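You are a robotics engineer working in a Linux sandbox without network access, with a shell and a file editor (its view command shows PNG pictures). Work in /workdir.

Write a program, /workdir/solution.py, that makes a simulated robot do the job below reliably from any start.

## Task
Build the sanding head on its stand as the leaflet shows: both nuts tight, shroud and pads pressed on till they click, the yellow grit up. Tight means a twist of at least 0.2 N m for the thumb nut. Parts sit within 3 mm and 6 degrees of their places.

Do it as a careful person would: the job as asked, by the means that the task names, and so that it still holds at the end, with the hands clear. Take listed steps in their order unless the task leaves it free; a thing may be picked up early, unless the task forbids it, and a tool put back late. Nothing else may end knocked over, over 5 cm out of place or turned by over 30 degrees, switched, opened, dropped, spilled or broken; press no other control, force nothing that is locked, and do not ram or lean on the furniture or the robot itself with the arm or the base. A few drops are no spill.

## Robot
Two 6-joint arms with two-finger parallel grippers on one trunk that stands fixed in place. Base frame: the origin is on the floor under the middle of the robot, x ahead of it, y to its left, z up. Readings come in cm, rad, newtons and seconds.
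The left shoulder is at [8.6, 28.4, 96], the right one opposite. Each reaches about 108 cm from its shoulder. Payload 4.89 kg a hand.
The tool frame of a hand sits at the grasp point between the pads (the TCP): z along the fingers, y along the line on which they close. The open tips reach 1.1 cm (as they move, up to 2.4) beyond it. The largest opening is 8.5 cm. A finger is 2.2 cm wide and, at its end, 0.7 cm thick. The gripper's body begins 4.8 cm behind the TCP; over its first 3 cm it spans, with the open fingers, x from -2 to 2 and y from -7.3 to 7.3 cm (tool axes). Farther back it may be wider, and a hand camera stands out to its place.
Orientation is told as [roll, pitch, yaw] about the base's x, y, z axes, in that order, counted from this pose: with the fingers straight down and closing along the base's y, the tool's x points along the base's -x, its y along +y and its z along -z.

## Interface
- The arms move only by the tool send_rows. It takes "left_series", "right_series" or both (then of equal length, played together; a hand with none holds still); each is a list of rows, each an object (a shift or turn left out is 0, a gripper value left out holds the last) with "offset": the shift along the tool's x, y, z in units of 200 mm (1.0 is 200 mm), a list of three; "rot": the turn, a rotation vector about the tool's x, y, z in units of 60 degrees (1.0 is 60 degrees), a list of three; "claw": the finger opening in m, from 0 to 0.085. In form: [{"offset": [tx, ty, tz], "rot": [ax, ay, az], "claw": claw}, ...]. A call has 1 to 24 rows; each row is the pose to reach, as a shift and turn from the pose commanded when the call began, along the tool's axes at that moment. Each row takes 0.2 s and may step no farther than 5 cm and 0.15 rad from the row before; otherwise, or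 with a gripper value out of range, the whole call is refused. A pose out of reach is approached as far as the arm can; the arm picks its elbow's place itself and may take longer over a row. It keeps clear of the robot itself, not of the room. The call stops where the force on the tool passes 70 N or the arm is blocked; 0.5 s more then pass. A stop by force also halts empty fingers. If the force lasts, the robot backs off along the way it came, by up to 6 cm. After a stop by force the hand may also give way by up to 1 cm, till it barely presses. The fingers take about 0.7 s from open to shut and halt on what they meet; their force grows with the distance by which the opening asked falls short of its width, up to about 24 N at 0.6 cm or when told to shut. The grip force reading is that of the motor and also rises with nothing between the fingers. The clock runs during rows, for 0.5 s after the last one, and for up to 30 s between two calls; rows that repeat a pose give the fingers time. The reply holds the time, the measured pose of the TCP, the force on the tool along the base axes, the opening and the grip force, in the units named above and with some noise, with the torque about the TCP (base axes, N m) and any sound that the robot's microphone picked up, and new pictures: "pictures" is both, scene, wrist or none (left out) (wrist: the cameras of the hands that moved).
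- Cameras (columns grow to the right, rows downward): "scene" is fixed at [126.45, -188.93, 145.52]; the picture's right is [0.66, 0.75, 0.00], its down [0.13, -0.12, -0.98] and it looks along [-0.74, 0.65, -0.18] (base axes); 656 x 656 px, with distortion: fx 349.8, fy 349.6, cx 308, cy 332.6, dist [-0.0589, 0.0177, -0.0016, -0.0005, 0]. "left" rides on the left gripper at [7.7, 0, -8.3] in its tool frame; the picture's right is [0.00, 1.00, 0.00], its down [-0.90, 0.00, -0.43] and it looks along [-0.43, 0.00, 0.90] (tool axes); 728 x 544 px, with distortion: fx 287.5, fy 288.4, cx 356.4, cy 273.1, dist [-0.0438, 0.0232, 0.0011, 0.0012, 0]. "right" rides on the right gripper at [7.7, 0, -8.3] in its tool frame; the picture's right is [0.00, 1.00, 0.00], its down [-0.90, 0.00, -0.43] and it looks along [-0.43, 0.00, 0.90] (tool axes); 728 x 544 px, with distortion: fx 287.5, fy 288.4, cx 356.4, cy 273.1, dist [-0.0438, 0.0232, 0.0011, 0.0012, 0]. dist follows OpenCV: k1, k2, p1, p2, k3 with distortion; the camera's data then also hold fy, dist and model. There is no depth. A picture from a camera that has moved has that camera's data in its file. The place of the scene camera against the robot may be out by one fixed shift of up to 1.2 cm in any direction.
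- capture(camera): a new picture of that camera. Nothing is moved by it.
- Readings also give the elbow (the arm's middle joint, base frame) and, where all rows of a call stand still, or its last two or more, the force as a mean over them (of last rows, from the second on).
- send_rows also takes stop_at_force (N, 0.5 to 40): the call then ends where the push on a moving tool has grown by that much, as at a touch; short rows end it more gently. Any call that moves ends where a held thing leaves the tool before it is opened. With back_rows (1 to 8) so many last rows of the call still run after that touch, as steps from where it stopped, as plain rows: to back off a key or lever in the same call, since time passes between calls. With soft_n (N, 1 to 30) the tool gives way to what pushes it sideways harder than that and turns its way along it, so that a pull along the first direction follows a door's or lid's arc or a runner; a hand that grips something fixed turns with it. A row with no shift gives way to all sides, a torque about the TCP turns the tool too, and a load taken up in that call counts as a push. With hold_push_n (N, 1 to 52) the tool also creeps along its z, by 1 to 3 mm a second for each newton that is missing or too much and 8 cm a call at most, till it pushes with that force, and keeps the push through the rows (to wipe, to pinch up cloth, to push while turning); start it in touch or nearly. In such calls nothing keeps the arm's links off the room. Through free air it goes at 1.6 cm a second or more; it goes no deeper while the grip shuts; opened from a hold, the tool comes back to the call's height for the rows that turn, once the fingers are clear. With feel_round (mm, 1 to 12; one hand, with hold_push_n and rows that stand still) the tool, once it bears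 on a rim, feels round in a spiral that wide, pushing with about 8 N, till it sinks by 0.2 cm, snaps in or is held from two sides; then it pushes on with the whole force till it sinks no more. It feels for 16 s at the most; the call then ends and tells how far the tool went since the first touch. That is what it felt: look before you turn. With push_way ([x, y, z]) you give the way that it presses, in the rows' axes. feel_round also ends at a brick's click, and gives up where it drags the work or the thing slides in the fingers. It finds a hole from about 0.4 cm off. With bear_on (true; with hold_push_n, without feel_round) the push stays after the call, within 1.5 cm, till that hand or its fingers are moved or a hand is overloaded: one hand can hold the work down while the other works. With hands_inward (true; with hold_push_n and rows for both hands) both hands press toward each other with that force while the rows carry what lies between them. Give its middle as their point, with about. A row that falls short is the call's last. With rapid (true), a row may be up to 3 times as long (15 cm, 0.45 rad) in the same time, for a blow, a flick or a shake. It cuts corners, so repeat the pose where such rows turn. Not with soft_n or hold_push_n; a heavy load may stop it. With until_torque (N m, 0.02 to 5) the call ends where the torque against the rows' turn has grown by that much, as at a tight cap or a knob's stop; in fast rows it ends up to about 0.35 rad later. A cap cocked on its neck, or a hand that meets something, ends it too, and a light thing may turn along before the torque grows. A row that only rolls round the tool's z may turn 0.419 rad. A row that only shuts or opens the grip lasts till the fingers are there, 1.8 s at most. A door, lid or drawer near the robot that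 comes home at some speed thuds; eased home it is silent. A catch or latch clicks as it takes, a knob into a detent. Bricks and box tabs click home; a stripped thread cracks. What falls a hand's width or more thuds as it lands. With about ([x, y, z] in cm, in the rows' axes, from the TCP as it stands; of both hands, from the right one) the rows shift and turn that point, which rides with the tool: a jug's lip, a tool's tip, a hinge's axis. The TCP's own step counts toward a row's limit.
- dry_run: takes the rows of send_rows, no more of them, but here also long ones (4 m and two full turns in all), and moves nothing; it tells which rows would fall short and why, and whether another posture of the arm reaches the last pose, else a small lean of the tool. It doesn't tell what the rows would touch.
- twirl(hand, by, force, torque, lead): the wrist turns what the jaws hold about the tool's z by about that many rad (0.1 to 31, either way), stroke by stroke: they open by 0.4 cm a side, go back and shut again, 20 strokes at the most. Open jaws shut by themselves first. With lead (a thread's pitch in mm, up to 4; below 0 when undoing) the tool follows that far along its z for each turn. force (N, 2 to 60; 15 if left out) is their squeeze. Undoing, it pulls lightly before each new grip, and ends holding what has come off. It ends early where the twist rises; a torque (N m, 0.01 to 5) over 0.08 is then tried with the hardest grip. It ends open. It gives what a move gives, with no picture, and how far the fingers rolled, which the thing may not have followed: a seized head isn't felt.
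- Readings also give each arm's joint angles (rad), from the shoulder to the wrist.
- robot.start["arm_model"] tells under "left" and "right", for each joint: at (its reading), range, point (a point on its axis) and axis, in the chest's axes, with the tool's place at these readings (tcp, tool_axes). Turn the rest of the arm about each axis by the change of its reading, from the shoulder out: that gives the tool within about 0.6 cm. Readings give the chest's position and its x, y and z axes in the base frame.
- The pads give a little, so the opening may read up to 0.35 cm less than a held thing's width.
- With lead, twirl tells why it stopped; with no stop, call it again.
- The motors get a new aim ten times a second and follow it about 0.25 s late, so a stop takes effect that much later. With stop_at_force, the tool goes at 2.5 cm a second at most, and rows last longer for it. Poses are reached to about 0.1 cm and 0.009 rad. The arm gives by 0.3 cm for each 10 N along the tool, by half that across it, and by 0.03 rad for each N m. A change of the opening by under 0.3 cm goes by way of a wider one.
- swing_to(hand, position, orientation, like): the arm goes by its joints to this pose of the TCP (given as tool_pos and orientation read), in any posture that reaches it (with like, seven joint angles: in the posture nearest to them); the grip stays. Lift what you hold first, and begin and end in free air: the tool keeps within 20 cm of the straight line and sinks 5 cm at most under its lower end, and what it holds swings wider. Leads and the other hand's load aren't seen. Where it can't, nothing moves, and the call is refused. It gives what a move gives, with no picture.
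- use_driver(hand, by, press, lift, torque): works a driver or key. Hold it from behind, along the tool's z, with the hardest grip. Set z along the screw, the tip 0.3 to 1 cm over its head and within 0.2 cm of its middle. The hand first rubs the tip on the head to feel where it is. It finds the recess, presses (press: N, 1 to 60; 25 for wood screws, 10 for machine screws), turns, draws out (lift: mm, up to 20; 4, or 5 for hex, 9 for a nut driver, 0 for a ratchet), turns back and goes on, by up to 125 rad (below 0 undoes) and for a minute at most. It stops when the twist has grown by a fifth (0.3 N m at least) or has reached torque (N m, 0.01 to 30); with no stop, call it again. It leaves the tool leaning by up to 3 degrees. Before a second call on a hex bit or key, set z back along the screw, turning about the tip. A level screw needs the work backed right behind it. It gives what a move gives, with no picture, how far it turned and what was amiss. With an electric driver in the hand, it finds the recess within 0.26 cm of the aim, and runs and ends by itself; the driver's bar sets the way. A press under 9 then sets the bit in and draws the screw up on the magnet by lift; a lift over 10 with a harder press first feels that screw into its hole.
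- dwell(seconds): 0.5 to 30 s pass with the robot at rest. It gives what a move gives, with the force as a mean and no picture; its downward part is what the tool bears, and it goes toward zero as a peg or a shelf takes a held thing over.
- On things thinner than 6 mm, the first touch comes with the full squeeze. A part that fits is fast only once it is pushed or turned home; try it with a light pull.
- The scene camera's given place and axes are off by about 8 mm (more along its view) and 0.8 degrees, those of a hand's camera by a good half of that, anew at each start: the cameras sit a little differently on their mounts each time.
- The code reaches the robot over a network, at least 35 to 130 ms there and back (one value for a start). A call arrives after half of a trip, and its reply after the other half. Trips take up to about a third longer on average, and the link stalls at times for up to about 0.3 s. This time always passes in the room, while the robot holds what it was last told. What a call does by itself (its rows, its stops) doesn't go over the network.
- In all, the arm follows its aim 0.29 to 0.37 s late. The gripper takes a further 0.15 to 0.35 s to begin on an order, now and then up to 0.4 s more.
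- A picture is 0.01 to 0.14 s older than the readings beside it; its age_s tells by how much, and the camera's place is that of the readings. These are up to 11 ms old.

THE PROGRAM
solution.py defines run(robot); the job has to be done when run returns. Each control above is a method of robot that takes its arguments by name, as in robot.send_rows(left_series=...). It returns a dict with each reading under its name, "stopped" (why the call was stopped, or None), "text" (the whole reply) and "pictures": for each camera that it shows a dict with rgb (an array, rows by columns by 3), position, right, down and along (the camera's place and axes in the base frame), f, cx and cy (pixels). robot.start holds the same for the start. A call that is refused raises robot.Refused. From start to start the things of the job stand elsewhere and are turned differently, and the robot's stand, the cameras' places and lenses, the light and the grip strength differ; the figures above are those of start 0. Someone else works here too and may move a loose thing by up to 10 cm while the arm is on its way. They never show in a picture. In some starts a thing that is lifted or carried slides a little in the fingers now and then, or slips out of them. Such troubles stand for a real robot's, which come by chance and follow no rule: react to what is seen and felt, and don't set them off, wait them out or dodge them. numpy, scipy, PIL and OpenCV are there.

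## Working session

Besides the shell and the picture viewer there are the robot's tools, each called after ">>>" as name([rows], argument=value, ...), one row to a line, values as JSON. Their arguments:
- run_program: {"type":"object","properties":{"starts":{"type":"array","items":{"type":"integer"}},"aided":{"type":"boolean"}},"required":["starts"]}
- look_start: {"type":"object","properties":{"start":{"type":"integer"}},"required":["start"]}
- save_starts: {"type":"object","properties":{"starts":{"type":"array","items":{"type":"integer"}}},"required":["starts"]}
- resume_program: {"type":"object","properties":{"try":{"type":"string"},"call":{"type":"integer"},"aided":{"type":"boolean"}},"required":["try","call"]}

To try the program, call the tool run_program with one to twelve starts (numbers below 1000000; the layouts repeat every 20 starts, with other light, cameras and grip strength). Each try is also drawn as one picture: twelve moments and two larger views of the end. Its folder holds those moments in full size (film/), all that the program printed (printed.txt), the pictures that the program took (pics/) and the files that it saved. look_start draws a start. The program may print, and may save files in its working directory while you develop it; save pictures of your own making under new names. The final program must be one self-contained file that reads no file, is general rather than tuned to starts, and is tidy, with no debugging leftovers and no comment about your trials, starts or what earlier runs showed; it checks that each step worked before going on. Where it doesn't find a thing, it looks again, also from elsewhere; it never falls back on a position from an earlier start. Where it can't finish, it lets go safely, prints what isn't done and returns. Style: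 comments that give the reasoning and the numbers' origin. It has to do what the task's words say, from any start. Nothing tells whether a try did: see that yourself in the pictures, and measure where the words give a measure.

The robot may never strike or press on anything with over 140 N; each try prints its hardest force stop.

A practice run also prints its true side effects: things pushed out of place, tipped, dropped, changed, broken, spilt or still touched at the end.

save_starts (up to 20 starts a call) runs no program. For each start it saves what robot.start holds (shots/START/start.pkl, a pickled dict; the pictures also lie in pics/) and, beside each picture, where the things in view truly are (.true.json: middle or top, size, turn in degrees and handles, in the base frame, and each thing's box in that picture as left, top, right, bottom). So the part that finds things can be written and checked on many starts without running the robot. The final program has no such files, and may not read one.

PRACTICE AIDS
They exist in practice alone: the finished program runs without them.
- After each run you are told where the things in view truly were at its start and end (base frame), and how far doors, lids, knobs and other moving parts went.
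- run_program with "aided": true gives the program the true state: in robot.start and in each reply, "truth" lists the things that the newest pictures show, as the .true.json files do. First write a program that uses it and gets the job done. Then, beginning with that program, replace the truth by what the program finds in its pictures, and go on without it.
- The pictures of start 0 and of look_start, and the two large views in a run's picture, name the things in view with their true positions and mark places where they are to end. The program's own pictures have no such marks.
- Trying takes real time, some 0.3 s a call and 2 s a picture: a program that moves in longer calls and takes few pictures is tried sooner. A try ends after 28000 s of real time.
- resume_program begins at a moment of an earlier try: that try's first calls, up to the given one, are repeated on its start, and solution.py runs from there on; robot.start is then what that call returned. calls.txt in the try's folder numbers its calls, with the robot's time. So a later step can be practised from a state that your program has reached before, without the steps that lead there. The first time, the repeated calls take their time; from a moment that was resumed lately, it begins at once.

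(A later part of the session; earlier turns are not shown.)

```bash
cd /workdir && ls && wc -l src/* && cat build.sh && cat src/60_job.py
```

```text
__pycache__
build.sh
dev
pics
runs
shots
solution.py
src
start0
truth_tab.py
   141 src/10_geometry.py
   238 src/20_shapes.py
   423 src/30_vision.py
   175 src/35_bench.py
   302 src/40_arm.py
   245 src/50_grips.py
   606 src/60_job.py
  2130 total
#!/bin/bash
# ./build.sh [debug]
cd /workdir; cat src/[0-9]*.py > solution.py; [ "$1" = debug ] && cat dev/debug.py >> solution.py; python3 -m py_compile solution.py && wc -l solution.py


# ----------------------------------------------------------------------------------------------
# The job
# ----------------------------------------------------------------------------------------------

# The leaflet's steps. `place` is the part's seat on its support. `entry` is how far above that it
# meets the pins, studs or spindle that it has to fit, and `rest` how high it stays when merely laid
# on. `push` (N) is what its support bears: the bare plate tips under about 3 N on a stud's end, and
# under 8 N with the motor on it. `finish` is what makes the part fast.
Step = collections.namedtuple("Step", "shape support place entry rest push finish")
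STEPS = (Step(PLATE, STAND, (0, 0, 4.0), 1.0, 0, 8, None),
         *(Step(BUFFER, PLATE, (x, 0, 1.2), 4.5, 0, 2.5, None) for x in (STUD, -STUD)),
         Step(MOTOR, PLATE, (0, 0, 1.6), 2.3, 0, 4, None),
         *(Step(NUT, PLATE, (x, 0, 4.2), 1.5, 0.7, 4, "tighten") for x in (STUD, -STUD)),
         Step(FAN, MOTOR, (0, 0, 7.8), 2.05, 0, 4, None),
         Step(SHROUD, MOTOR, (0, 0, 7.0), 0.8, 0.2, 6, "press"),
         Step(BACKING, MOTOR, (0, 0, 9.8), 1.0, 0.1, 6, "press"),
         Step(ABRASIVE, BACKING, (0, 0, 1.5), 0.1, 0, 3, "press"))

FIRM = 4  # with this many steps done, the motor's weight keeps the head on the stand
THREAD_PITCH = 0.125
TWIST = np.pi / 4  # how far the hand swings to either side when it turns a nut
TIGHT = 0.2  # N m, as asked
TORQUE_NOISE = 0.02
# Where a part may have to go, from where it was seen to belong. With the holes' play and the ends'
# chamfers, it goes on from within about 0.09 cm.
OFFSETS = np.array([(x, y, 0) for x in range(-20, 21) for y in range(-20, 21)]) * 0.02
CAPTURE = 0.09
# The calibrating views of the stand, in its axes: distance, the hand's heading, and its tilt (degrees).
STAND_VIEWS = ((24, 25, (22, 0, 0)), (24, 25, (0, 25, 0)), (20, 90, (0, 0, 0)), (24, 155, (0, -25, 0)), (24, 155, (22, 0, 0)))


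class Stuck(Exception):
    """A step has failed too often."""


class Job:
    def __init__(self, robot):
        self.robot, self.sounds = robot, []
        self.arms = [Arm(robot, hand, self.sounds) for hand in HANDS]
        self.bench = self.planner = None
        self.floor = 12.5  # how high over the bench unknown things may reach: the motor on the board
        self.focus = None  # where the trouble was, till it has been looked into
        self.searched = np.zeros(3)  # the place that was last searched closely
        self.shunned = []  # grips that have failed, and pushes that have been tried
        self.done = 0  # how many of the steps
        self.troubles = 0

    @property
    def arm(self):
        return self.planner.active

    # -- Moving and looking ------------------------------------------------------------------------

    def go(self, arm, goal, opening=None):
        if arm is not self.arm:
            self.go(self.arm, self.arm.home)
            self.planner.active = arm
        arm.travel(goal, self.planner.room(arm, floor=self.floor), opening)

    def look_at(self, target, distance, eyes=(), arm=None, near=None):
        """A picture of the target from another side than those of `eyes`."""
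        options = [(cost + 1.5 * (candidate is not (arm or self.arm)), candidate, tool)
                   for candidate in ([self.arm] if self.arm.held else self.arms) for cost, tool in
                   self.planner.vantage(candidate, target, distance, candidate.commanded if near is None else near, eyes)[:4]]
        for _, candidate, tool in sorted(options, key=lambda option: option[0]):
            try:
                self.go(candidate, tool)
                return candidate.look()
            except NoPath:
                continue
        raise Trouble("no hand can get a view of the place")

    def locate_stand(self):
        """Find the stand in the first pictures, or else from higher up. Returns the views."""
        views = [View(arm.camera, self.robot.start["pictures"][arm.hand], arm.opening) for arm in self.arms]
        lookouts = [(arm, other, (x, y * side, 116)) for x, y in ((52, 22), (35, 35), (68, 22))
                    for arm, other, side in ((*self.arms, 1), (*self.arms[::-1], -1))]
        while not (stand := find_stand(views)):
            if not lookouts:
                raise Stuck("the stand isn't to be seen")
            arm, other, place = lookouts.pop(0)
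            # Nothing is known of the bench yet, so the hand stays as high as it began.
            arm.travel(pose(FINGERS_DOWN, place), Room(arm.measured[2, 3] - 5, (), other.spine(other.commanded)))
            views.append(arm.look())
        self.bench = Bench(stand)
        self.bench.leaflet = Thing(LEAFLET_ANYWHERE, stand.at @ shift(0, 16, -BOARD_THICKNESS) @ LEAFLET_LEAN)
        self.planner = Planner(self.bench, self.arms)
        return views

    def survey(self):
        """Look over the bench with both hands, calibrate their cameras on the stand, and find the parts."""
        far, close = self.locate_stand(), []
        frame, cameras = self.bench.stand.at, [arm.camera for arm in self.arms]
        for arm, side in zip(self.arms[::-1], (1, -1)):
            plan = [(far, (side * u, -3, 0), 37, 90, (12, 0, 0)) for u in (27, 8)]
            for views, target, distance, yaw, tilt in plan + [(close, (0, 0, 3), *view) for view in STAND_VIEWS[::-side]]:
                rotation = frame[:3, :3] @ turn(np.radians(tilt)) @ turn(UP * np.radians(yaw)) @ FINGERS_DOWN
                tool = arm.aimed(rotation, carry(frame, target), distance)
                if arm.kinematics.reaches(arm.kinematics.posture(tool)):
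                    with contextlib.suppress(NoPath):
                        self.go(arm, tool)
                        views.append(arm.look())
        # The mounts' errors shift the stand by up to 20 pixels in the close views, so the far ones go first.
        upright, views = (3, 3, 3, 1e-4, 1e-4, 0.5), far + close
        stand, = adjust([self.bench.stand], far, upright, COARSE, cameras=cameras)
        stand, = adjust([stand], views, upright, (14, 12, 10, 8, 6, 5, 4, 3, 3, 2, 2, 2), cameras=cameras)
        if agreement(stand, close) < LIKELY:
            raise Trouble("the views of the stand don't agree")
        shunned, self.bench = self.bench.leaflet, Bench(stand)
        self.planner.bench = self.bench
        self.bench.leaflet = self.bench.locate_leaflet(views) or shunned
        self.bench.take_stock(views)
        # The parts lie all over the pictures, and so pin down how the cameras are turned.
        parts = [part for part in self.bench.loose if part.quality > SURE]
        fits = adjust([stand, *parts], views, [upright] + [(1, 1, 1, 0.02, 0.02, 0.1)] * len(parts), (4, 3, 2, 2),
                      [self.bench.leaflet], cameras=cameras)
        for thing, fit in zip([stand, *parts], fits):
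            thing.at = fit.at
        self.bench.board.at, self.bench.height = stand.at, stand.at[2, 3] - BOARD_THICKNESS
        if self.bench.missing():
            self.take_stock()
        self.floor = 2.5  # the low parts, should one have been moved

    def take_stock(self, near=None, doubted=None):
        """Look afresh for what is missing: about the place `near`, then all over the bench, then more closely.

        The part `doubted` is searched for anew; till then the hands keep clear of where it was.
        """
        board, views = self.bench.board.at, []
        self.searched = self.searched if near is None else near
        rounds = [[(carry(board, (u, 0, 0)), 35) for u in (-28, -10, 10, 28)],
                  [(carry(board, (u, v * np.sign(u + 1), 0)), 27) for u in (-30, -15, 0, 15, 30) for v in (-12, 12)]]
        for spots in ([[(near, 25)] * 3] if near is not None else []) + rounds:
            for spot, distance in spots:
                with contextlib.suppress(Trouble):
                    eyes = [view.at[:3, 3] for view in views] if spots[0][0] is near else []
                    views.append(self.look_at(spot, distance, eyes))
            if doubted in self.bench.loose:
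                self.bench.loose.remove(doubted)
            if views:
                self.bench.take_stock(views)
            if not self.bench.missing():
                return

    def find_head(self):
        """Look for the head from two sides, well above it.

        While it is still light, a knock may have thrown its parts off the stand.
        """
        bench, views = self.bench, [self.look_at(self.bench.stand.middle, 30)]
        views.append(self.look_at(bench.stand.middle, 30, [views[0].at[:3, 3]]))
        held = [Thing(self.arm.held.shape, view.tool @ self.arm.held.at) for view in views if self.arm.held]
        found = bench.measure_head(views, held) or bench.find_head(views, held)
        if self.done < FIRM and not held:
            bench.review_head(views)
            self.done = min(self.done, len(bench.fitted))
            found = bench.measure_head(views) or bench.find_head(views)
        if not found:
            raise Trouble("the stand and its parts aren't to be seen")

    # -- Taking and setting down -------------------------------------------------------------------

    def take(self, part, straight, places):
        """Look at the part closely, grip it and lift it. Tells whether there was a grip to be had."""
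        shape, self.focus = part.shape, part.middle
        views, back = [], shift(0, 0, -standoff(shape))
        for _ in range(6):
            choice = self.planner.best_grip(part, straight, places, self.shunned)
            if choice is None:
                return False
            arm, (tool, width, _) = choice
            distance, angle = gap_between(arm.commanded, tool @ back)
            if len(views) > 1 and arm is self.arm and distance < 1.2 and angle < 0.3:
                break
            if views:
                self.go(arm, tool @ back, width + JAW_PLAY)
                if len(views) > 2:  # the part's pose is settled, and only the choice of grip has wavered
                    break
                views.append(arm.look())
            else:
                eye = carry(tool @ back, arm.camera.mount[:3, 3])
                views.append(self.look_at(part.middle, 17 + shape.reach / 2, [eye], arm, tool))
            if not self.bench.confirm(part, views):
                self.bench.loose.remove(part)
                raise Trouble(f"the {shape.name} isn't where it was")
        self.shunned.append(tool)
        self.close_in(tool, shape, width)
        arm.set_opening(0)
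        if not arm.grips(width):
            opening = arm.opening
            self.let_go(shape, width)
            raise Trouble(f"the fingers shut to {opening:.1f} cm, not on the {shape.name}")
        self.bench.loose.remove(part)
        arm.held = Held(shape, inverse(arm.measured) @ part.at, width)
        arm.held.at[1, 3] -= (inverse(arm.measured) @ tool)[1, 3]  # the pads have centred it
        if straight:
            self.see_hold(arm.look(), False)
        self.lift()
        self.shunned.pop()
        return True

    def close_in(self, tool, shape, width):
        """From the standoff, slide the open fingers over the part, in stages that let the arm's aim settle."""
        self.arm.line(tool @ shift(0, 0, -standoff(shape)), opening=width + JAW_PLAY)
        for back, pace in ((1.5, 0.5), (0.5, 0.3), (0, 0.2)):
            stopped = self.arm.line(tool @ shift(0, 0, -back), pace, stop_at_force=4)
            if stopped and gap_between(self.arm.measured, tool)[0] > 0.3:
                self.arm.line(tool @ shift(0, 0, -standoff(shape)), 1.0)
                raise Trouble(f"a finger met something by the {shape.name}")

    def check_grip(self):
        if not self.arm.grips(self.arm.held.width):
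            raise Trouble(f"the {self.arm.held.shape.name} has slipped")

    def see_hold(self, view, carried):
        """Find how the part sits in the fingers.

        One picture tells its distance only by its size, and poorly. So its depth between the
        fingers is kept as it was gripped, unless the picture shows that it has slid.
        """
        held, axes = self.arm.held, view.tool[:3, :3]
        spinning = 0.27 if held.shape is FAN else 0.1 if held.shape is MOTOR else 0
        guess = Thing(held.shape, view.tool @ held.at)
        fit = recognise(guess, [view], [], (0.4, 0.15, 0, 0, 0.05, spinning), (0.3, 0.1, 1e-3, 0.01, 0.02, 0.02), axes)
        if carried and (np.linalg.norm(fit.middle - guess.middle) > 0.1 or fit.quality < 0.8 * held.quality):
            slid = best_of(recognise(Thing(held.shape, moved(guess.at, axes[:, 2] * depth)), [view], [],
                                     (1, 0.15, 0.7, 0, 0.4, spinning), (0.5, 0.1, 0.5, 0.01, 0.2, 0.02), axes)
                           for depth in np.arange(0, slide_room(held.shape), 0.75))
            fit = slid if slid.quality > 0.95 * fit.quality else fit
        if fit.quality < max(0.2, 0.5 * held.quality * carried):
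            raise Trouble(f"the {held.shape.name} can't be made out in the fingers")
        held.at, held.quality = inverse(view.tool) @ fit.at, fit.quality
        if tip_reach(held.width) - carry(held.at, UP * HANDLING[held.shape].thickness)[2] < 0.4 * slide_room(held.shape):
            raise Trouble(f"the {held.shape.name} has slid too far down in the fingers")

    def lift(self):
        """Draw the hand up, or back along its fingers, till what it holds is off whatever it sat on."""
        arm, room = self.arm, self.planner.room(self.arm)
        steps, body = np.arange(1, 19) / 2, arm.body()
        paths = [np.array([moved(arm.commanded, way * step) for step in steps]) for way in (UP, -arm.commanded[:3, 2])]
        path = max(paths, key=lambda tools: np.minimum(room.body_clearance(tools, body), 0.3).sum())
        free = (room.body_clearance(path, carry(arm.held.at, arm.held.shape.skin)) > 1.2) & (steps >= 3)
        goal = arm.kinematics.tool_pose(arm.raised(arm.kinematics.posture(path[free.argmax() if free.any() else -1]), 0))
        stopped = arm.line(goal, 0.5, stop_at_force=14)  # well over the heaviest part's 5.3 N
        self.check_grip()
        if stopped:
            raise Trouble(f"the {arm.held.shape.name} is caught")

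    def let_go(self, shape, width):
        self.arm.held = None
        self.arm.set_opening(width + JAW_PLAY)
        self.arm.line(self.arm.commanded @ shift(0, 0, -standoff(shape)), 1.5)

    def set_down(self, hanging=0.0):
        """Put the held part on a free place of the board, and look how it has come to rest.
< truncated lines 280-330 >
...isn't yet in the forearm's way."""
        for part in list(self.bench.loose):
            tools = [grip.tool @ shift(0, 0, -standoff(part.shape)) for grip in straight_grips(part)]
            if part in self.bench.loose and not any(arm.kinematics.reaches(arm.kinematics.posture(tool))
                                                    for arm in self.arms for tool in tools):
                self.stage(part)

    # -- Fitting -----------------------------------------------------------------------------------

    def seat(self, step):
        support, = (thing for thing in self.bench.head if thing.shape is step.support)
        return support.at @ shift(*step.place)

    def hover(self, step):
        """How far above its seat the part is clear of all that it has to go over."""
        seat = self.seat(step)[:3, 3]
        points = np.vstack([carry(thing.at, thing.shape.skin) for thing in self.bench.head]) - seat
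        return points[np.hypot(*points[:, :2].T) < step.shape.reach + 1, 2].max() + 1.3

    def seats(self, step):
        """The poses in which the part is on its seat, in the planner's form."""
        def places(held):
            seat = moved(self.seat(step), UP * step.rest)
            yaws = np.arange(24) * np.pi / 12 if step.shape.round else (0, np.pi)
            tools = np.array([seat @ spin(yaw) for yaw in yaws]) @ inverse(held.at)
            # The camera should look past the motor at a nut's stud, not through it.
            eyes = (tools @ shift(8, 0, 0))[:, :2, 3] - self.bench.stand.at[:2, 3]
            costs = 0.2 * np.maximum(14 - np.linalg.norm(eyes, axis=1), 0) * (step.shape is NUT)
            return tools, costs, self.hover(step) + 1
        return places

    def sits(self, step, part, rest):
        """Whether the part is on its seat, at most `rest` above it."""
        seat = self.seat(step)
        aside, above = np.linalg.norm((part.at - seat)[:2, 3]), (part.at - seat)[2, 3]
        askew = 0 if part.shape.round else abs(np.sin(heading(part.at) - heading(seat)))
        return aside < 0.28 and -0.25 < above < rest + 0.22 and max(askew, lean(part.at)) < 0.07

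    def fetch(self, step):
        """Take the step's part in a straight grip. Returns it instead where it has fallen onto its seat."""
        for _ in range(7):
            if not any(part.shape is step.shape for part in self.bench.loose):
                self.take_stock()
            parts = [part for part in self.bench.loose if part.shape is step.shape]
            if not parts:
                raise Trouble(f"no {step.shape.name} is to be found")
            parts.sort(key=lambda part: lean(part.at) + 0.01 * np.linalg.norm(part.middle - self.seat(step)[:3, 3]))
            for part in parts:
                if self.sits(step, part, step.rest):
                    self.bench.loose.remove(part)
                    return part
            if any(self.take(part, True, self.seats(step)) for part in parts):
                return None
            self.stage(parts[0])
        raise Trouble(f"the {step.shape.name} can't be gripped straight")

    def fit(self, step):
        """Put the step's part on its seat, let go, and see that it sits there."""
        part = self.fetch(step)
        if part is None:
            self.sounds.clear()
            self.insert(step, self.line_up(step))
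            part = self.arm.load
            self.let_go(step.shape, self.arm.held.width)
        seat = self.seat(step)
        part.at = moved(seat @ spin(heading(part.at) - heading(seat)), UP * step.rest)
        self.inspect(step, part, step.rest)
        self.bench.fitted.append(part)

    def line_up(self, step):
        """Bring the part over its seat, and measure both in one picture. Returns the tool's pose for the seat."""
        arm = self.arm
        for looks in range(4):
            cost, tool = self.planner.best_place(arm, arm.held, self.seats(step))
            if cost == np.inf:
                raise Trouble(f"the {step.shape.name} can't be fitted as it is held")
            above = moved(tool, UP * (self.hover(step) - step.rest))
            distance, angle = gap_between(arm.commanded, above)
            if looks and distance < 0.6 and angle < 0.08:
                return moved(tool, -UP * step.rest)
            # Till a picture has shown how the part hangs now, it is given room to have slid.
            self.go(arm, moved(above, UP * max(slide_room(step.shape) - 1.3, 0) * (looks == 0)))
            self.focus = self.seat(step)[:3, 3]
            self.check_grip()
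            view = arm.look()
            self.see_hold(view, True)
            if not self.bench.measure_head([view], [Thing(step.shape, view.tool @ arm.held.at)]):
                self.find_head()
        raise Trouble(f"the {step.shape.name} keeps shifting in the fingers")

    def insert(self, step, tool):
        """Lower the part lightly. Where it meets a rim or a shoulder, lift it and try the next likeliest spot."""
        arm, aim, ledge = self.arm, tool, np.inf

        def height():
            return arm.measured[2, 3] - tool[2, 3]

        def nearness(spot, radius):
            return np.exp(-0.5 * (np.linalg.norm(OFFSETS - spot, axis=1) / radius) ** 2)

        # Short rows at the entry, since a stop takes effect 0.3 s late.
        stages = ((step.entry + 0.9, 0.35), (step.entry + 0.25, 0.2), (step.entry - 0.55, 0.07), (step.rest - 0.05, 0.12))
        chances = nearness(0, 0.08) + 0.1 * nearness(0, 0.2)
        for _ in range(24):
            arm.line(moved(aim, UP * height()), bound=height() < step.entry)
            blocked = any(arm.line(moved(aim, UP * level), pace, bound=level < step.entry, stop_at_force=step.push)
                          for level, pace in stages if step.rest - 0.1 < level < height() - 0.1)
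            self.check_grip()
            if not blocked or height() < step.rest + 0.3:
                return
            spot = (arm.measured - tool)[:3, 3] * (1, 1, 0)
            if height() < min(ledge - 0.1, step.entry - 0.1):  # it has gone further than before, so this is near the mark
                chances = nearness(spot, CAPTURE)
            ledge = min(ledge, height())
            chances *= 1 - 0.85 * nearness(spot, 0.7 * CAPTURE)
            aim = moved(tool, OFFSETS[chances.argmax()])
            arm.line(moved(arm.commanded, UP * 0.6), bound=True)
        if ledge > step.entry - 0.5:  # one that is well on may yet slide home when it is let go
            arm.line(moved(tool, UP * self.hover(step)), 1.0)
            raise Trouble(f"the {step.shape.name} doesn't go on")

    def inspect(self, step, part, rest):
        """See from two sides that the part is on its seat, at most `rest` above it, and measure the head anew."""
        self.focus = part.middle
        views = [self.arm.look()]
        views.append(self.look_at(part.middle, 15 + part.shape.reach, [views[0].at[:3, 3]]))
        self.bench.measure_head(views, [] if part in self.bench.fitted else [part])
        others = self.bench.things(but=part)
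        fit = recognise(part, views, others, (0.2, 0.2, 0.7, 0, 0, 0.27 * (part.shape is FAN)), (0.2, 0.2, 1, 1e-4, 1e-4, 0.05))
        above = (fit.at - self.seat(step))[2, 3]
        if fit.quality > LIKELY and self.sits(step, fit, rest):
            part.at = moved(fit.at, UP * (min(max(above, 0), rest) - above))
            return
        if part in self.bench.fitted:
            if fit.quality > LIKELY:
                raise Trouble(f"the {part.shape.name} isn't home, and stands {above:.2f} cm high")
            self.bench.fitted.remove(part)
        fit = recognise(part, views, others)
        if fit.quality > LIKELY:
            self.bench.loose.append(fit)
        raise Trouble(f"the {part.shape.name} isn't on its seat")

    def come_over(self, part, tool_at, opening, twists=(0,)):
        """Bring a hand over the fitted part, its pads closing across the head, and check the head's place from there.

        `tool_at` is the height of the TCP over the part's foot. Returns the tool's pose for that.
        """
        def tools():
            return np.array([pose(self.bench.stand.at[:3, :3] @ turn(UP * yaw) @ FINGERS_DOWN, part.at[:3, 3] + UP * tool_at)
                             for yaw in (0, np.pi)])

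        for _ in range(2):
            cost, arm, i = min(((cost + 0.8 * (arm is not self.arm), arm, i) for arm in self.arms for i, cost in enumerate(
                self.planner.appraise(arm, tools(), HANDLING[part.shape].width, part, standoff(part.shape), twists))), key=lambda o: o[0])
            if cost == np.inf:
                raise Trouble(f"no hand can get at the {part.shape.name}")
            self.go(arm, moved(tools()[i], UP * standoff(part.shape)), opening)
            if self.bench.measure_head([arm.look()]):
                return tools()[i]
            self.find_head()
        raise Trouble("the head isn't where it was")

    def tighten(self, step):
        """Run the nut down in quarter turns till it is tight.

        The plate merely lies on the stand, so the hand corrects its place only while it is open.
        """
        nut, width, tips = self.bench.fitted[-1], HANDLING[NUT].width, HANDLING[NUT].tips
        tool = self.come_over(nut, tips + tip_reach(width), width + JAW_PLAY, (0, -TWIST, TWIST))
        self.close_in(tool, NUT, width)
        arm, lowest = self.arm, tool[2, 3] - (nut.at - self.seat(step))[2, 3]
        advance, torques = THREAD_PITCH * TWIST / np.pi, []
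        for _ in range(40):  # the thread takes about 23 strokes
            angle = turn_vector(inverse(tool) @ arm.commanded)[2]
            back = [tool @ spin(turned) for turned in np.linspace(angle, -TWIST, 6)]
            arm.send([arm.commanded] + back + back[-1:], width + 0.8)
            start = arm.commanded
            rows = [start @ shift(0, 0, advance * part) @ spin(2 * TWIST * part) for part in np.linspace(0, 1, 9)]
            seated = arm.send(rows, 0, bound=True, until_torque=TIGHT)
            if not arm.grips(width):
                break
            if seated:
                torques.append(self.twist_up())
                # The pads slip at 0.3 to 0.4 N m on the nut's flats, but at little over 0.2 on its corners.
                if max(torques) > TIGHT + 4 * TORQUE_NOISE or sum(torque > TIGHT + TORQUE_NOISE for torque in torques) > 2:
                    self.let_go(NUT, width)
                    self.inspect(step, nut, 0)
                    print(f"nut twisted to {max(torques):.2f} N m")
                    return
            tool[:2, 3] += 0.005 * np.clip(arm.read("force")[:2], -4, 4)  # towards the stud's axis
            tool[2, 3] = max(tool[2, 3] - advance, lowest)
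        self.let_go(NUT, width)
        self.inspect(step, nut, step.rest)
        raise Trouble("the nut doesn't get tight")

    def twist_up(self):
        """Turn on in steps of a degree till the nut is well tight or the pads slip. Returns the torque read at rest."""
        arm, torques = self.arm, []
        narrowest = arm.opening
        while len(torques) < 10 and arm.opening < narrowest + 0.07:
            arm.send([arm.commanded @ spin(0.02)] * 2, bound=True)
            torques.append(arm.read("wrist_torque")[2])
            narrowest = min(narrowest, arm.opening)
            if torques[-1] > TIGHT + 5 * TORQUE_NOISE or len(torques) > 4 and max(torques) < 0.12:
                break
        return max(torques)

    def clicked(self):
        heard = " ".join(self.sounds)
        return heard.rfind("snap") > heard.rfind("pop")

    def press(self, step):
        """Push the part home with the fingertips, harder each time, till it clicks."""
        part = self.bench.fitted[-1]
        if not self.clicked():
            opening = 5.0 if part.shape is SHROUD else 2.0  # on the shroud's rim, or near a pad's middle
            tool, arm = self.come_over(part, part.shape.height + tip_reach(opening), opening), self.arm
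            for force in (12, 20, 30):
                arm.line(moved(tool, UP * 0.4), 0.5)
                arm.line(moved(tool, -UP * 1.6), 0.08, stop_at_force=force)
                if self.clicked():
                    break
            arm.line(moved(tool, UP * 6), 1.0)
            if not self.clicked():
                raise Trouble(f"the {part.shape.name} doesn't click")
            self.inspect(step, part, 0)
        part.at[2, 3] = self.seat(step)[2, 3]

    # -- Seeing it through -------------------------------------------------------------------------

    def recover(self):
        """Get the hand free and empty, and look afresh where the trouble was."""
        arm = self.arm
        if arm.held and arm.opening < 0.3:
            self.focus = np.r_[arm.measured[:2, 3], self.bench.height]
            arm.held = None
        if arm.held:
            if not arm.grips(arm.held.width):  # the fingers have caught it again by a narrower place
                arm.held.width = arm.opening + 0.15
            self.lift()
            self.set_down(standoff(arm.held.shape) - 1.5)
        if 0 < len(self.bench.fitted) < FIRM:
            self.find_head()
        if self.bench.missing():
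            self.take_stock(self.focus)

    def persist(self, action):
        """Try an action up to ten times, unless the whole job has gone wrong too often."""
        for attempt in range(10):
            try:
                if attempt and self.planner:
                    self.recover()
                return action()
            except (Trouble, self.robot.Refused) as trouble:
                print(f"trouble: {trouble}")
                self.troubles += 1
            if self.troubles > 50:
                break
        raise Stuck("it has gone wrong too often")

    def next_step(self):
        step = STEPS[self.done]
        if len(self.bench.fitted) == self.done:
            self.fit(step)
        if step.finish:
            getattr(self, step.finish)(step)
        self.done += 1
        print("done:", describe(step))

    def build(self):
        self.persist(self.survey)
        with contextlib.suppress(Stuck):
            self.persist(self.draw_near)
        while self.done < len(STEPS):
            self.persist(self.next_step)

    def withdraw(self):
        """Put down what is still held, and take the hands away."""
        for action in (self.set_down, self.lower) if self.planner else ():
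            with contextlib.suppress(Trouble, self.robot.Refused):
                if self.arm.held:
                    action()
        with contextlib.suppress(Trouble, self.robot.Refused):
            if self.planner:
                self.go(self.arm, self.arm.home)


def describe(step):
    return f"fit {'and ' + step.finish + ' ' if step.finish else ''}the {step.shape.name}"


def run(robot):
    job = Job(robot)
    try:
        job.build()
    except Stuck as reason:
        print(f"Giving up: {reason}. Not done: {', '.join(map(describe, STEPS[job.done:]))}.")
    finally:
        job.withdraw()
```

```bash
cd /workdir && sed -n 225,290p src/60_job.py; cat src/50_grips.py
```

```text
        guess = Thing(held.shape, view.tool @ held.at)
        fit = recognise(guess, [view], [], (0.4, 0.15, 0, 0, 0.05, spinning), (0.3, 0.1, 1e-3, 0.01, 0.02, 0.02), axes)
        if carried and (np.linalg.norm(fit.middle - guess.middle) > 0.1 or fit.quality < 0.8 * held.quality):
            slid = best_of(recognise(Thing(held.shape, moved(guess.at, axes[:, 2] * depth)), [view], [],
                                     (1, 0.15, 0.7, 0, 0.4, spinning), (0.5, 0.1, 0.5, 0.01, 0.2, 0.02), axes)
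                           for depth in np.arange(0, slide_room(held.shape), 0.75))
            fit = slid if slid.quality > 0.95 * fit.quality else fit
        if fit.quality < max(0.2, 0.5 * held.quality * carried):
            raise Trouble(f"the {held.shape.name} can't be made out in the fingers")
        held.at, held.quality = inverse(view.tool) @ fit.at, fit.quality
        if tip_reach(held.width) - carry(held.at, UP * HANDLING[held.shape].thickness)[2] < 0.4 * slide_room(held.shape):
            raise Trouble(f"the {held.shape.name} has slid too far down in the fingers")

    def lift(self):
        """Draw the hand up, or back along its fingers, till what it holds is off whatever it sat on."""
        arm, room = self.arm, self.planner.room(self.arm)
        steps, body = np.arange(1, 19) / 2, arm.body()
        paths = [np.array([moved(arm.commanded, way * step) for step in steps]) for way in (UP, -arm.commanded[:3, 2])]
        path = max(paths, key=lambda tools: np.minimum(room.body_clearance(tools, body), 0.3).sum())
        free = (room.body_clearance(path, carry(arm.held.at, arm.held.shape.skin)) > 1.2) & (steps >= 3)
        goal = arm.kinematics.tool_pose(arm.raised(arm.kinematics.posture(path[free.argmax() if free.any() else -1]), 0))
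        stopped = arm.line(goal, 0.5, stop_at_force=14)  # well over the heaviest part's 5.3 N
        self.check_grip()
        if stopped:
            raise Trouble(f"the {arm.held.shape.name} is caught")

    def let_go(self, shape, width):
        self.arm.held = None
        self.arm.set_opening(width + JAW_PLAY)
        self.arm.line(self.arm.commanded @ shift(0, 0, -standoff(shape)), 1.5)

    def set_down(self, hanging=0.0):
        """Put the held part on a free place of the board, and look how it has come to rest.

        It may hang lower than is known, by `hanging`.
        """
        arm, held = self.arm, self.arm.held
        cost, tool = self.planner.best_place(arm, held, self.planner.rests(arm.load))
        if cost == np.inf:
            raise Trouble(f"there is no room to set the {held.shape.name} down")
        self.go(arm, moved(tool, UP * (3 + hanging)))
        self.check_grip()
        for height, pace in ((0.8 + hanging, 0.4), (-1, 0.1)):
            if arm.line(moved(tool, UP * height), pace, stop_at_force=4):
                break
        part = Thing(held.shape, tool @ held.at)
        self.let_go(held.shape, held.width)
        self.focus = part.middle
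        self.bench.loose.append(part)
        if abs(part.at[2, 2]) < 0.99 or not self.bench.confirm(part, [self.look_at(part.middle, 20)]):
            self.take_stock(self.focus, part)

    def lower(self):
        """The last resort: lower the held part where it is till it touches something, and let go."""
        arm = self.arm
        arm.line(moved(arm.commanded, UP * (self.bench.height - arm.commanded[2, 3])), 0.3, stop_at_force=4)
        self.let_go(arm.held.shape, arm.held.width)

    def shove(self, part):
        """Push the part a few cm with the shut fingers."""
        choice = self.planner.best_shove(part, self.shunned)
        if choice is None:
            raise Trouble(f"no hand can get at the {part.shape.name}")
        arm, start, end = choice
        self.shunned.append(start)
        self.go(arm, start @ shift(0, 0, -4), 0)


# ----------------------------------------------------------------------------------------------
# Choosing a hand, a grip and a place
# ----------------------------------------------------------------------------------------------

Grip = collections.namedtuple("Grip", "tool width cost")
TILTS = [np.eye(3)] + [turn(tilt * np.array([np.cos(way), np.sin(way), 0]))
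                       for tilt in (0.3, 0.6, 0.9) for way in np.arange(8) * np.pi / 4]


def grip_frame(part):
    """The part's pose; a round part's is turned about its axis so that y is level."""
    axis = part.at[:3, 2]
    if not part.shape.round:
        return part.at
    way = np.arctan2(axis[1], axis[0]) * (np.hypot(*axis[:2]) > 0.15)
    return pose(turn_onto(UP, axis) @ turn(UP * way), part.at[:3, 3])


def grip_headings(shape):
    return np.arange(24) * np.pi / 12 if shape.round or shape is MOTOR else (0, np.pi)


def straight_grips(part):
    """The grips with the fingers along the part's axis, in which it can be fitted."""
    width, tips = HANDLING[part.shape].width, HANDLING[part.shape].tips
    # With the motor's ears across the pads, the camera looks down through one of their holes.
    return [Grip(grip_frame(part) @ spin(yaw) @ pose(FINGERS_DOWN, UP * (tips + rise + tip_reach(width))), width,
                 2 * rise + 0.5 * abs(np.sin(yaw)) * (part.shape is MOTOR))
            for yaw in grip_headings(part.shape) for rise in (0, 0.2) if lean(part.at) < np.pi / 3]


def pinches(part):
    """The lines on which the pads can close on the part: a frame with y along each, the width there, and a cost."""
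    width, thickness, band = HANDLING[part.shape][:3]
    frame = grip_frame(part)
    for x, yaw in itertools.product((0,) if part.shape.round or part.shape is MOTOR else (0, 3, -3),
                                    grip_headings(part.shape)):
        yield frame @ shift(x, 0, band) @ spin(yaw), width, 0.2 * abs(x)
    if part.shape is not MOTOR:  # through its thickness, near the rim
        for way, side in itertools.product(np.arange(4) * np.pi / 2, (1, -1)):
            yield (frame @ spin(way) @ pose(turn([side * np.pi / 2, 0, 0]), (max(width / 2 - 1.2, 0), 0, thickness / 2)),
                   thickness, 0.6)


def any_grips(part, room):
    """Grips from all sides, to right a part or to fetch it. The fingers go as deep as the room lets them."""
    rises = np.arange(0, 1.9, 0.15)[:, None]
    for frame, width, cost in pinches(part):
        slope = abs(frame[2, 1])
        if slope > 0.6:  # pads on such a slope push the part away as they close
            continue
        corners = np.array([(x, side * (opening / 2 + y), tip_reach(opening)) for x in (1.1, 0, -1.1) for y in (0, 0.7)
                            for side in (1, -1) for opening in (width, width + JAW_PLAY)])
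        for pitch in np.radians(np.arange(0, 360, 10)):
            tool = frame @ pose(turn([0, pitch, 0]) @ FINGERS_DOWN) @ shift(0, 0, 1.1 - tip_reach(width))
            if tool[2, 2] < -0.45:
                steps = rises * unit(tool[2, :3] * (1, 0, 1))  # upward in the pads' plane
                # The pads, 2.2 cm wide, have to cover the line still.
                fit = ((room.distance(carry(tool, corners + steps[:, None])).min(1) > 0.15)
                       & (np.abs(steps[:, 0]) < 0.95) & (steps[:, 2] > -0.95))
                if fit.any():
                    grip = tool @ shift(*steps[fit.argmax()])
                    outcome = releases(Held(part.shape, inverse(grip) @ part.at, width))[0][0]
                    yield Grip(grip, width, cost + 2 * slope + 0.6 * rises[fit.argmax(), 0] + outcome)


# How a hand may lean when it sets a part down: pitched about the line between the pads, or rolled.
RELEASE_TURNS = np.array([turn(np.radians(way)) @ FINGERS_DOWN for way in
                          [(0, pitch, 0) for pitch in range(-70, 71, 10)] + [(roll, 0, 0) for roll in (-45, -25, 25, 45)]])


def releases(held):
    """Ways to let go of the part over a level surface, the best first: a cost, the hand's turn and its height.

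    Best is to stand it upright, or leaning so little that it falls upright. A hand can turn it by
    little more than 90 degrees, so one that is upside down may have to lie on its side first.
    """
    upward = RELEASE_TURNS[:, 2]
    part = -(carry(held.at, held.shape.skin) @ upward.T).min(0)
    heights = np.maximum(part, 0.15 - (hand_at(held.width).skin @ upward.T).min(0))
    cosines = np.clip(upward @ held.at[:3, 2], -1, 1)
    leans = np.arccos(np.abs(cosines) if held.shape.either_way else cosines)
    costs = np.select([leans < HANDLING[held.shape].topple, np.abs(leans - np.pi / 2) < 0.12], [2.5 * leans, 5], 8 + leans / 2)
    costs += 1.5 * (heights - part)  # where the hand meets the surface first, the part falls the rest
    return [(costs[i], RELEASE_TURNS[i], heights[i]) for i in np.argsort(costs)]


class Planner:
    """Rates tool poses by reach and clearance, and picks the best."""

    def __init__(self, bench, arms):
        self.bench, self.arms = bench, arms
        self.active = arms[0]  # the arm at work; it goes home before the other one begins

    def room(self, arm, but=None, floor=0.0):
        """What the arm has to keep clear of; `floor` raises the bench, for loose parts that may have been moved."""
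        other, = (other for other in self.arms if other is not arm)
        return Room(self.bench.height + floor, [Thing(BOARD_WITH_MARGIN, self.bench.board.at), *self.bench.things(but)],
                    other.spine(other.home if other is self.active else other.commanded))

    def appraise(self, arm, tools, width, but=None, back=4.0, twists=(0,), least=0.05, shut=False):
        """The cost of gripping or letting go at each of the poses; infinite where it can't be done.

        The open fingers have to pass the part `but`; fingers that stay `shut` may touch it.
        """
        stations = [spin(twist) for twist in twists] + [shift(0, 0, -way) for way in (back / 3, 2 * back / 3, back)]
        postures = arm.kinematics.posture(tools[:, None] @ stations)
        costs = np.where(arm.kinematics.reaches(postures).all(1), 0.0, np.inf)
        leans = np.arccos(np.clip(-tools[:, 2, 2], -1, 1))
        costs += (0.7 * leans * (1 + leans) + 0.06 * np.abs(postures[:, 0, 5]) ** 2
                  + 0.08 * np.maximum(arm.kinematics.stretch(postures[:, -1]) - arm.kinematics.stretch_limit + 8, 0))
        room, opened = self.room(arm, but), hand_at(0 if shut else width + JAW_PLAY).skin
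        body = np.vstack([opened, hand_at(width).skin[hand_at(width).skin[:, 2] > -2]])
        # The bench and the head are known to 0.1 cm, and the fingertips have to come that near. The
        # other things are known less well, and any room to spare is welcome.
        sure = [thing for thing in room.things if thing.shape is BOARD_WITH_MARGIN or thing in self.bench.head]
        close, loose = Room(self.bench.height, sure), Room(things=[thing for thing in room.things if thing not in sure])
        for i, station in enumerate(stations):
            live = np.flatnonzero(costs < np.inf)
            if len(live):
                near, spare = (space.body_clearance(tools[live] @ station, body) for space in (close, loose))
                clear = (near > least) & (spare > 0.3) & (room.link_clearance(arm.kinematics, postures[live, i]) > 0.5)
                if but and i < 2 and not shut:
                    clear &= Room(things=[but]).body_clearance(tools[live] @ station, opened) > 0.1
                costs[live] += np.where(clear, np.maximum(1.5 - spare, 0) / len(stations) * 2, np.inf)
        return costs

    def best_place(self, arm, held, places, but=None, roll=None):
        """The cost and the tool pose of the best of the places for a part that is held like this."""
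        tools, costs, back = places(held)
        postures = arm.kinematics.posture(tools)
        costs = costs + 0.15 * np.abs(postures[:, 5] - (arm.posture[5] if roll is None else roll))
        costs[~arm.kinematics.reaches(postures) | (tools[:, 2, 2] > -0.3)] = np.inf
        # A part already in hand may sit a little deeper than planned; the stop by force takes care of that.
        least = -0.25 if held is arm.held else 0.05
        for batch in np.array_split(np.argsort(costs), 1 + len(costs) // 40):
            totals = costs[batch] + self.appraise(arm, tools[batch], held.width, but, back, least=least)
            if totals.min() < np.inf or costs[batch].max() == np.inf:
                break
        return totals.min(), tools[batch[totals.argmin()]]

    def best_grip(self, part, straight, places, shunned=()):
        """The arm and the grip with which to take the part to one of the places, or None."""
        grips = straight_grips(part) if straight else list(any_grips(part, self.room(self.active, part)))
        options = []
        for arm, width in itertools.product(self.arms, {grip.width for grip in grips}):
            group = [grip for grip in grips if grip.width == width]
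            costs = self.appraise(arm, np.array([grip.tool for grip in group]), width, part, standoff(part.shape))
            for cost, grip in zip(costs, group):
                if cost < np.inf:
                    cost += sum(1.5 * max(1 - np.arccos(min(abs(grip.tool[:3, 1] @ failed[:3, 1]), 1)), 0)
                                for failed in shunned if gap_between(failed, grip.tool)[0] < 3)
                    cost += 0.15 * gap_between(arm.commanded, grip.tool)[1] if arm is self.active else 0.8
                    options.append((cost + grip.cost, arm, grip))
        best, least = None, np.inf
        for rank, (cost, arm, grip) in enumerate(sorted(options, key=lambda option: option[0])[:80]):
            if cost >= least or best and rank > 24:
                break
            held = Held(part.shape, inverse(grip.tool) @ part.at, grip.width)
            cost += self.best_place(arm, held, places, part, arm.kinematics.posture(grip.tool)[5])[0]
            if cost < least:
                best, least = (arm, grip), cost
        return best

    def rests(self, part):
        """Free places on the board for the part. Like all places, they are a function of how it is held.

        That gives the tool poses, their costs, and how far the hand has to be able to draw back.
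        """
        grid = np.array([(u, v, 0) for u in range(-25, 26, 2) for v in range(-9, 10, 2)])
        spots = carry(self.bench.board.at, grid)
        others = Room(things=self.bench.things(but=part))
        free = np.minimum(others.distance(spots + UP, 14), min(part.shape.reach, 6) + 6) - 0.04 * np.hypot(*spots[:, :2].T)
        chosen = []
        for i in np.argsort(-free):
            if len(chosen) < 4 and all(np.linalg.norm(grid[i] - grid[j]) > 7 for j in chosen):
                chosen.append(i)

        def places(held):
            tools, costs = [], []
            for (cost, leaning, height), yaw, i in itertools.product(releases(held)[:6], np.arange(12) * np.pi / 6, chosen):
                rotation = turn(UP * yaw) @ leaning
                tools.append(pose(rotation, spots[i] - rotation @ held.middle * (1, 1, 0) + UP * height))
                costs.append(cost + 0.3 * (free[chosen[0]] - free[i]))
            clear = others.body_clearance(np.array(tools), carry(held.at, held.shape.skin[::5])) > 1.2
            return np.array(tools), np.where(clear, costs, np.inf), 4.0
        return places

    def best_shove(self, part, shunned=()):
        """For a part that can't be gripped: the arm, and its shut fingers' poses before and after a push, or None.

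        The push should take the part to where there is room above it, and nearer if it is far.
        """
        room, skin = self.room(self.active, part), carry(part.at, part.shape.skin)
        hand, merits = hand_at(0).skin, {}
        for angle, length in itertools.product(np.arange(24) * np.pi / 12, (2.5, 5)):
            way = turn(UP * angle)[:, 0]
            end = part.middle + way * length
            u, v, _ = carry(inverse(self.bench.board.at), end)
            blocked = room.distance(skin + 0.4 * UP + np.linspace(0.5, length, 5)[:, None, None] * way).min() < -0.1
            if not blocked and abs(u) < 42 and v > -17:  # it stays well on the bench
                headroom = Room(things=room.things).distance(end + UP * np.arange(2.5, 10)[:, None], 8) / np.arange(2.5, 10) ** 0.3
                merits[angle, length] = headroom.min() - 0.5 * max(np.hypot(*end[:2]) - 82, 0) + 0.1 * length
        for angle, length in sorted(merits, key=merits.get, reverse=True):
            way, tools = turn(UP * angle)[:, 0], []
            for tilt, yaw, height in itertools.product(TILTS, angle + np.arange(4) * np.pi / 2, (0.3, 0.8, 1.5)):
                rotation = tilt @ turn(UP * yaw) @ FINGERS_DOWN
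                points = hand @ rotation.T
                lowest = points[points[:, 2].argsort()[:8]]
                tool = pose(rotation, np.r_[part.middle[:2] - lowest[:, :2].mean(0), skin[:, 2].min() + height - lowest[0, 2]])
                if height < 0.7 * np.ptp(skin[:, 2]):
                    while (gap := part.distance(points + tool[:3, 3]).min()) < 0.5:
                        tool[:3, 3] -= way * (0.7 - gap)
                    tools.append(tool)
            starts, push = np.array(tools), pose(place=way * (length + 0.6) / 2)
            starts = starts[[all(gap_between(start, failed)[0] > 1 for failed in shunned) for start in starts]]
            costs = np.array([self.appraise(arm, starts, 0, shut=True) for arm in self.arms])
            for arm, row in zip(self.arms, costs):
                live = np.flatnonzero(row < np.inf)
                row[live] += sum(self.appraise(arm, by @ starts[live], 0, part, shut=True) for by in (push, push @ push))
            if (costs < np.inf).any():
                side, i = np.unravel_index(costs.argmin(), costs.shape)
                return self.arms[side], starts[i], push @ push @ starts[i]
        return None

    def vantage(self, arm, target, distance, near, eyes):
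        """Clear tool poses from which the arm's camera sees the target, with their costs, the best first.

        They should be close to the pose `near`, and see the target from other sides than `eyes` did.
        """
        rotations = [tilt @ turn(UP * yaw) @ FINGERS_DOWN for tilt in TILTS for yaw in np.arange(12) * np.pi / 6]
        tools = np.array([arm.aimed(rotation, target, distance) for rotation in rotations])
        postures, room = arm.kinematics.posture(tools), self.room(arm, floor=3)
        sights = tools[:, :3, :3] @ SIGHT
        costs = (0.4 * np.abs(postures - arm.kinematics.posture(near))[:, 3:].sum(1) + 2 * (1 + sights[:, 2])
                 + sum(4 * np.maximum(0.5 - np.arccos(np.clip(sights @ unit(target - eye), -1, 1)), 0) for eye in eyes))
        # The line of sight mustn't pass through anything but what lies at the target.
        lines = target - sights[:, None] * np.arange(4, distance)[:, None]
        around = Room(things=[thing for thing in room.things if thing.distance(target[None])[0] > 0.5])
        costs += 3 * (around.distance(lines).min(1) < 0.8)
        order = [i for i in np.argsort(costs) if arm.kinematics.reaches(postures[i])][:60]
        clear = arm.clearance(room, postures[order], arm.body()) > 2 if order else []
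        return [(costs[i], tools[i]) for i, free in zip(order, clear) if free]
```

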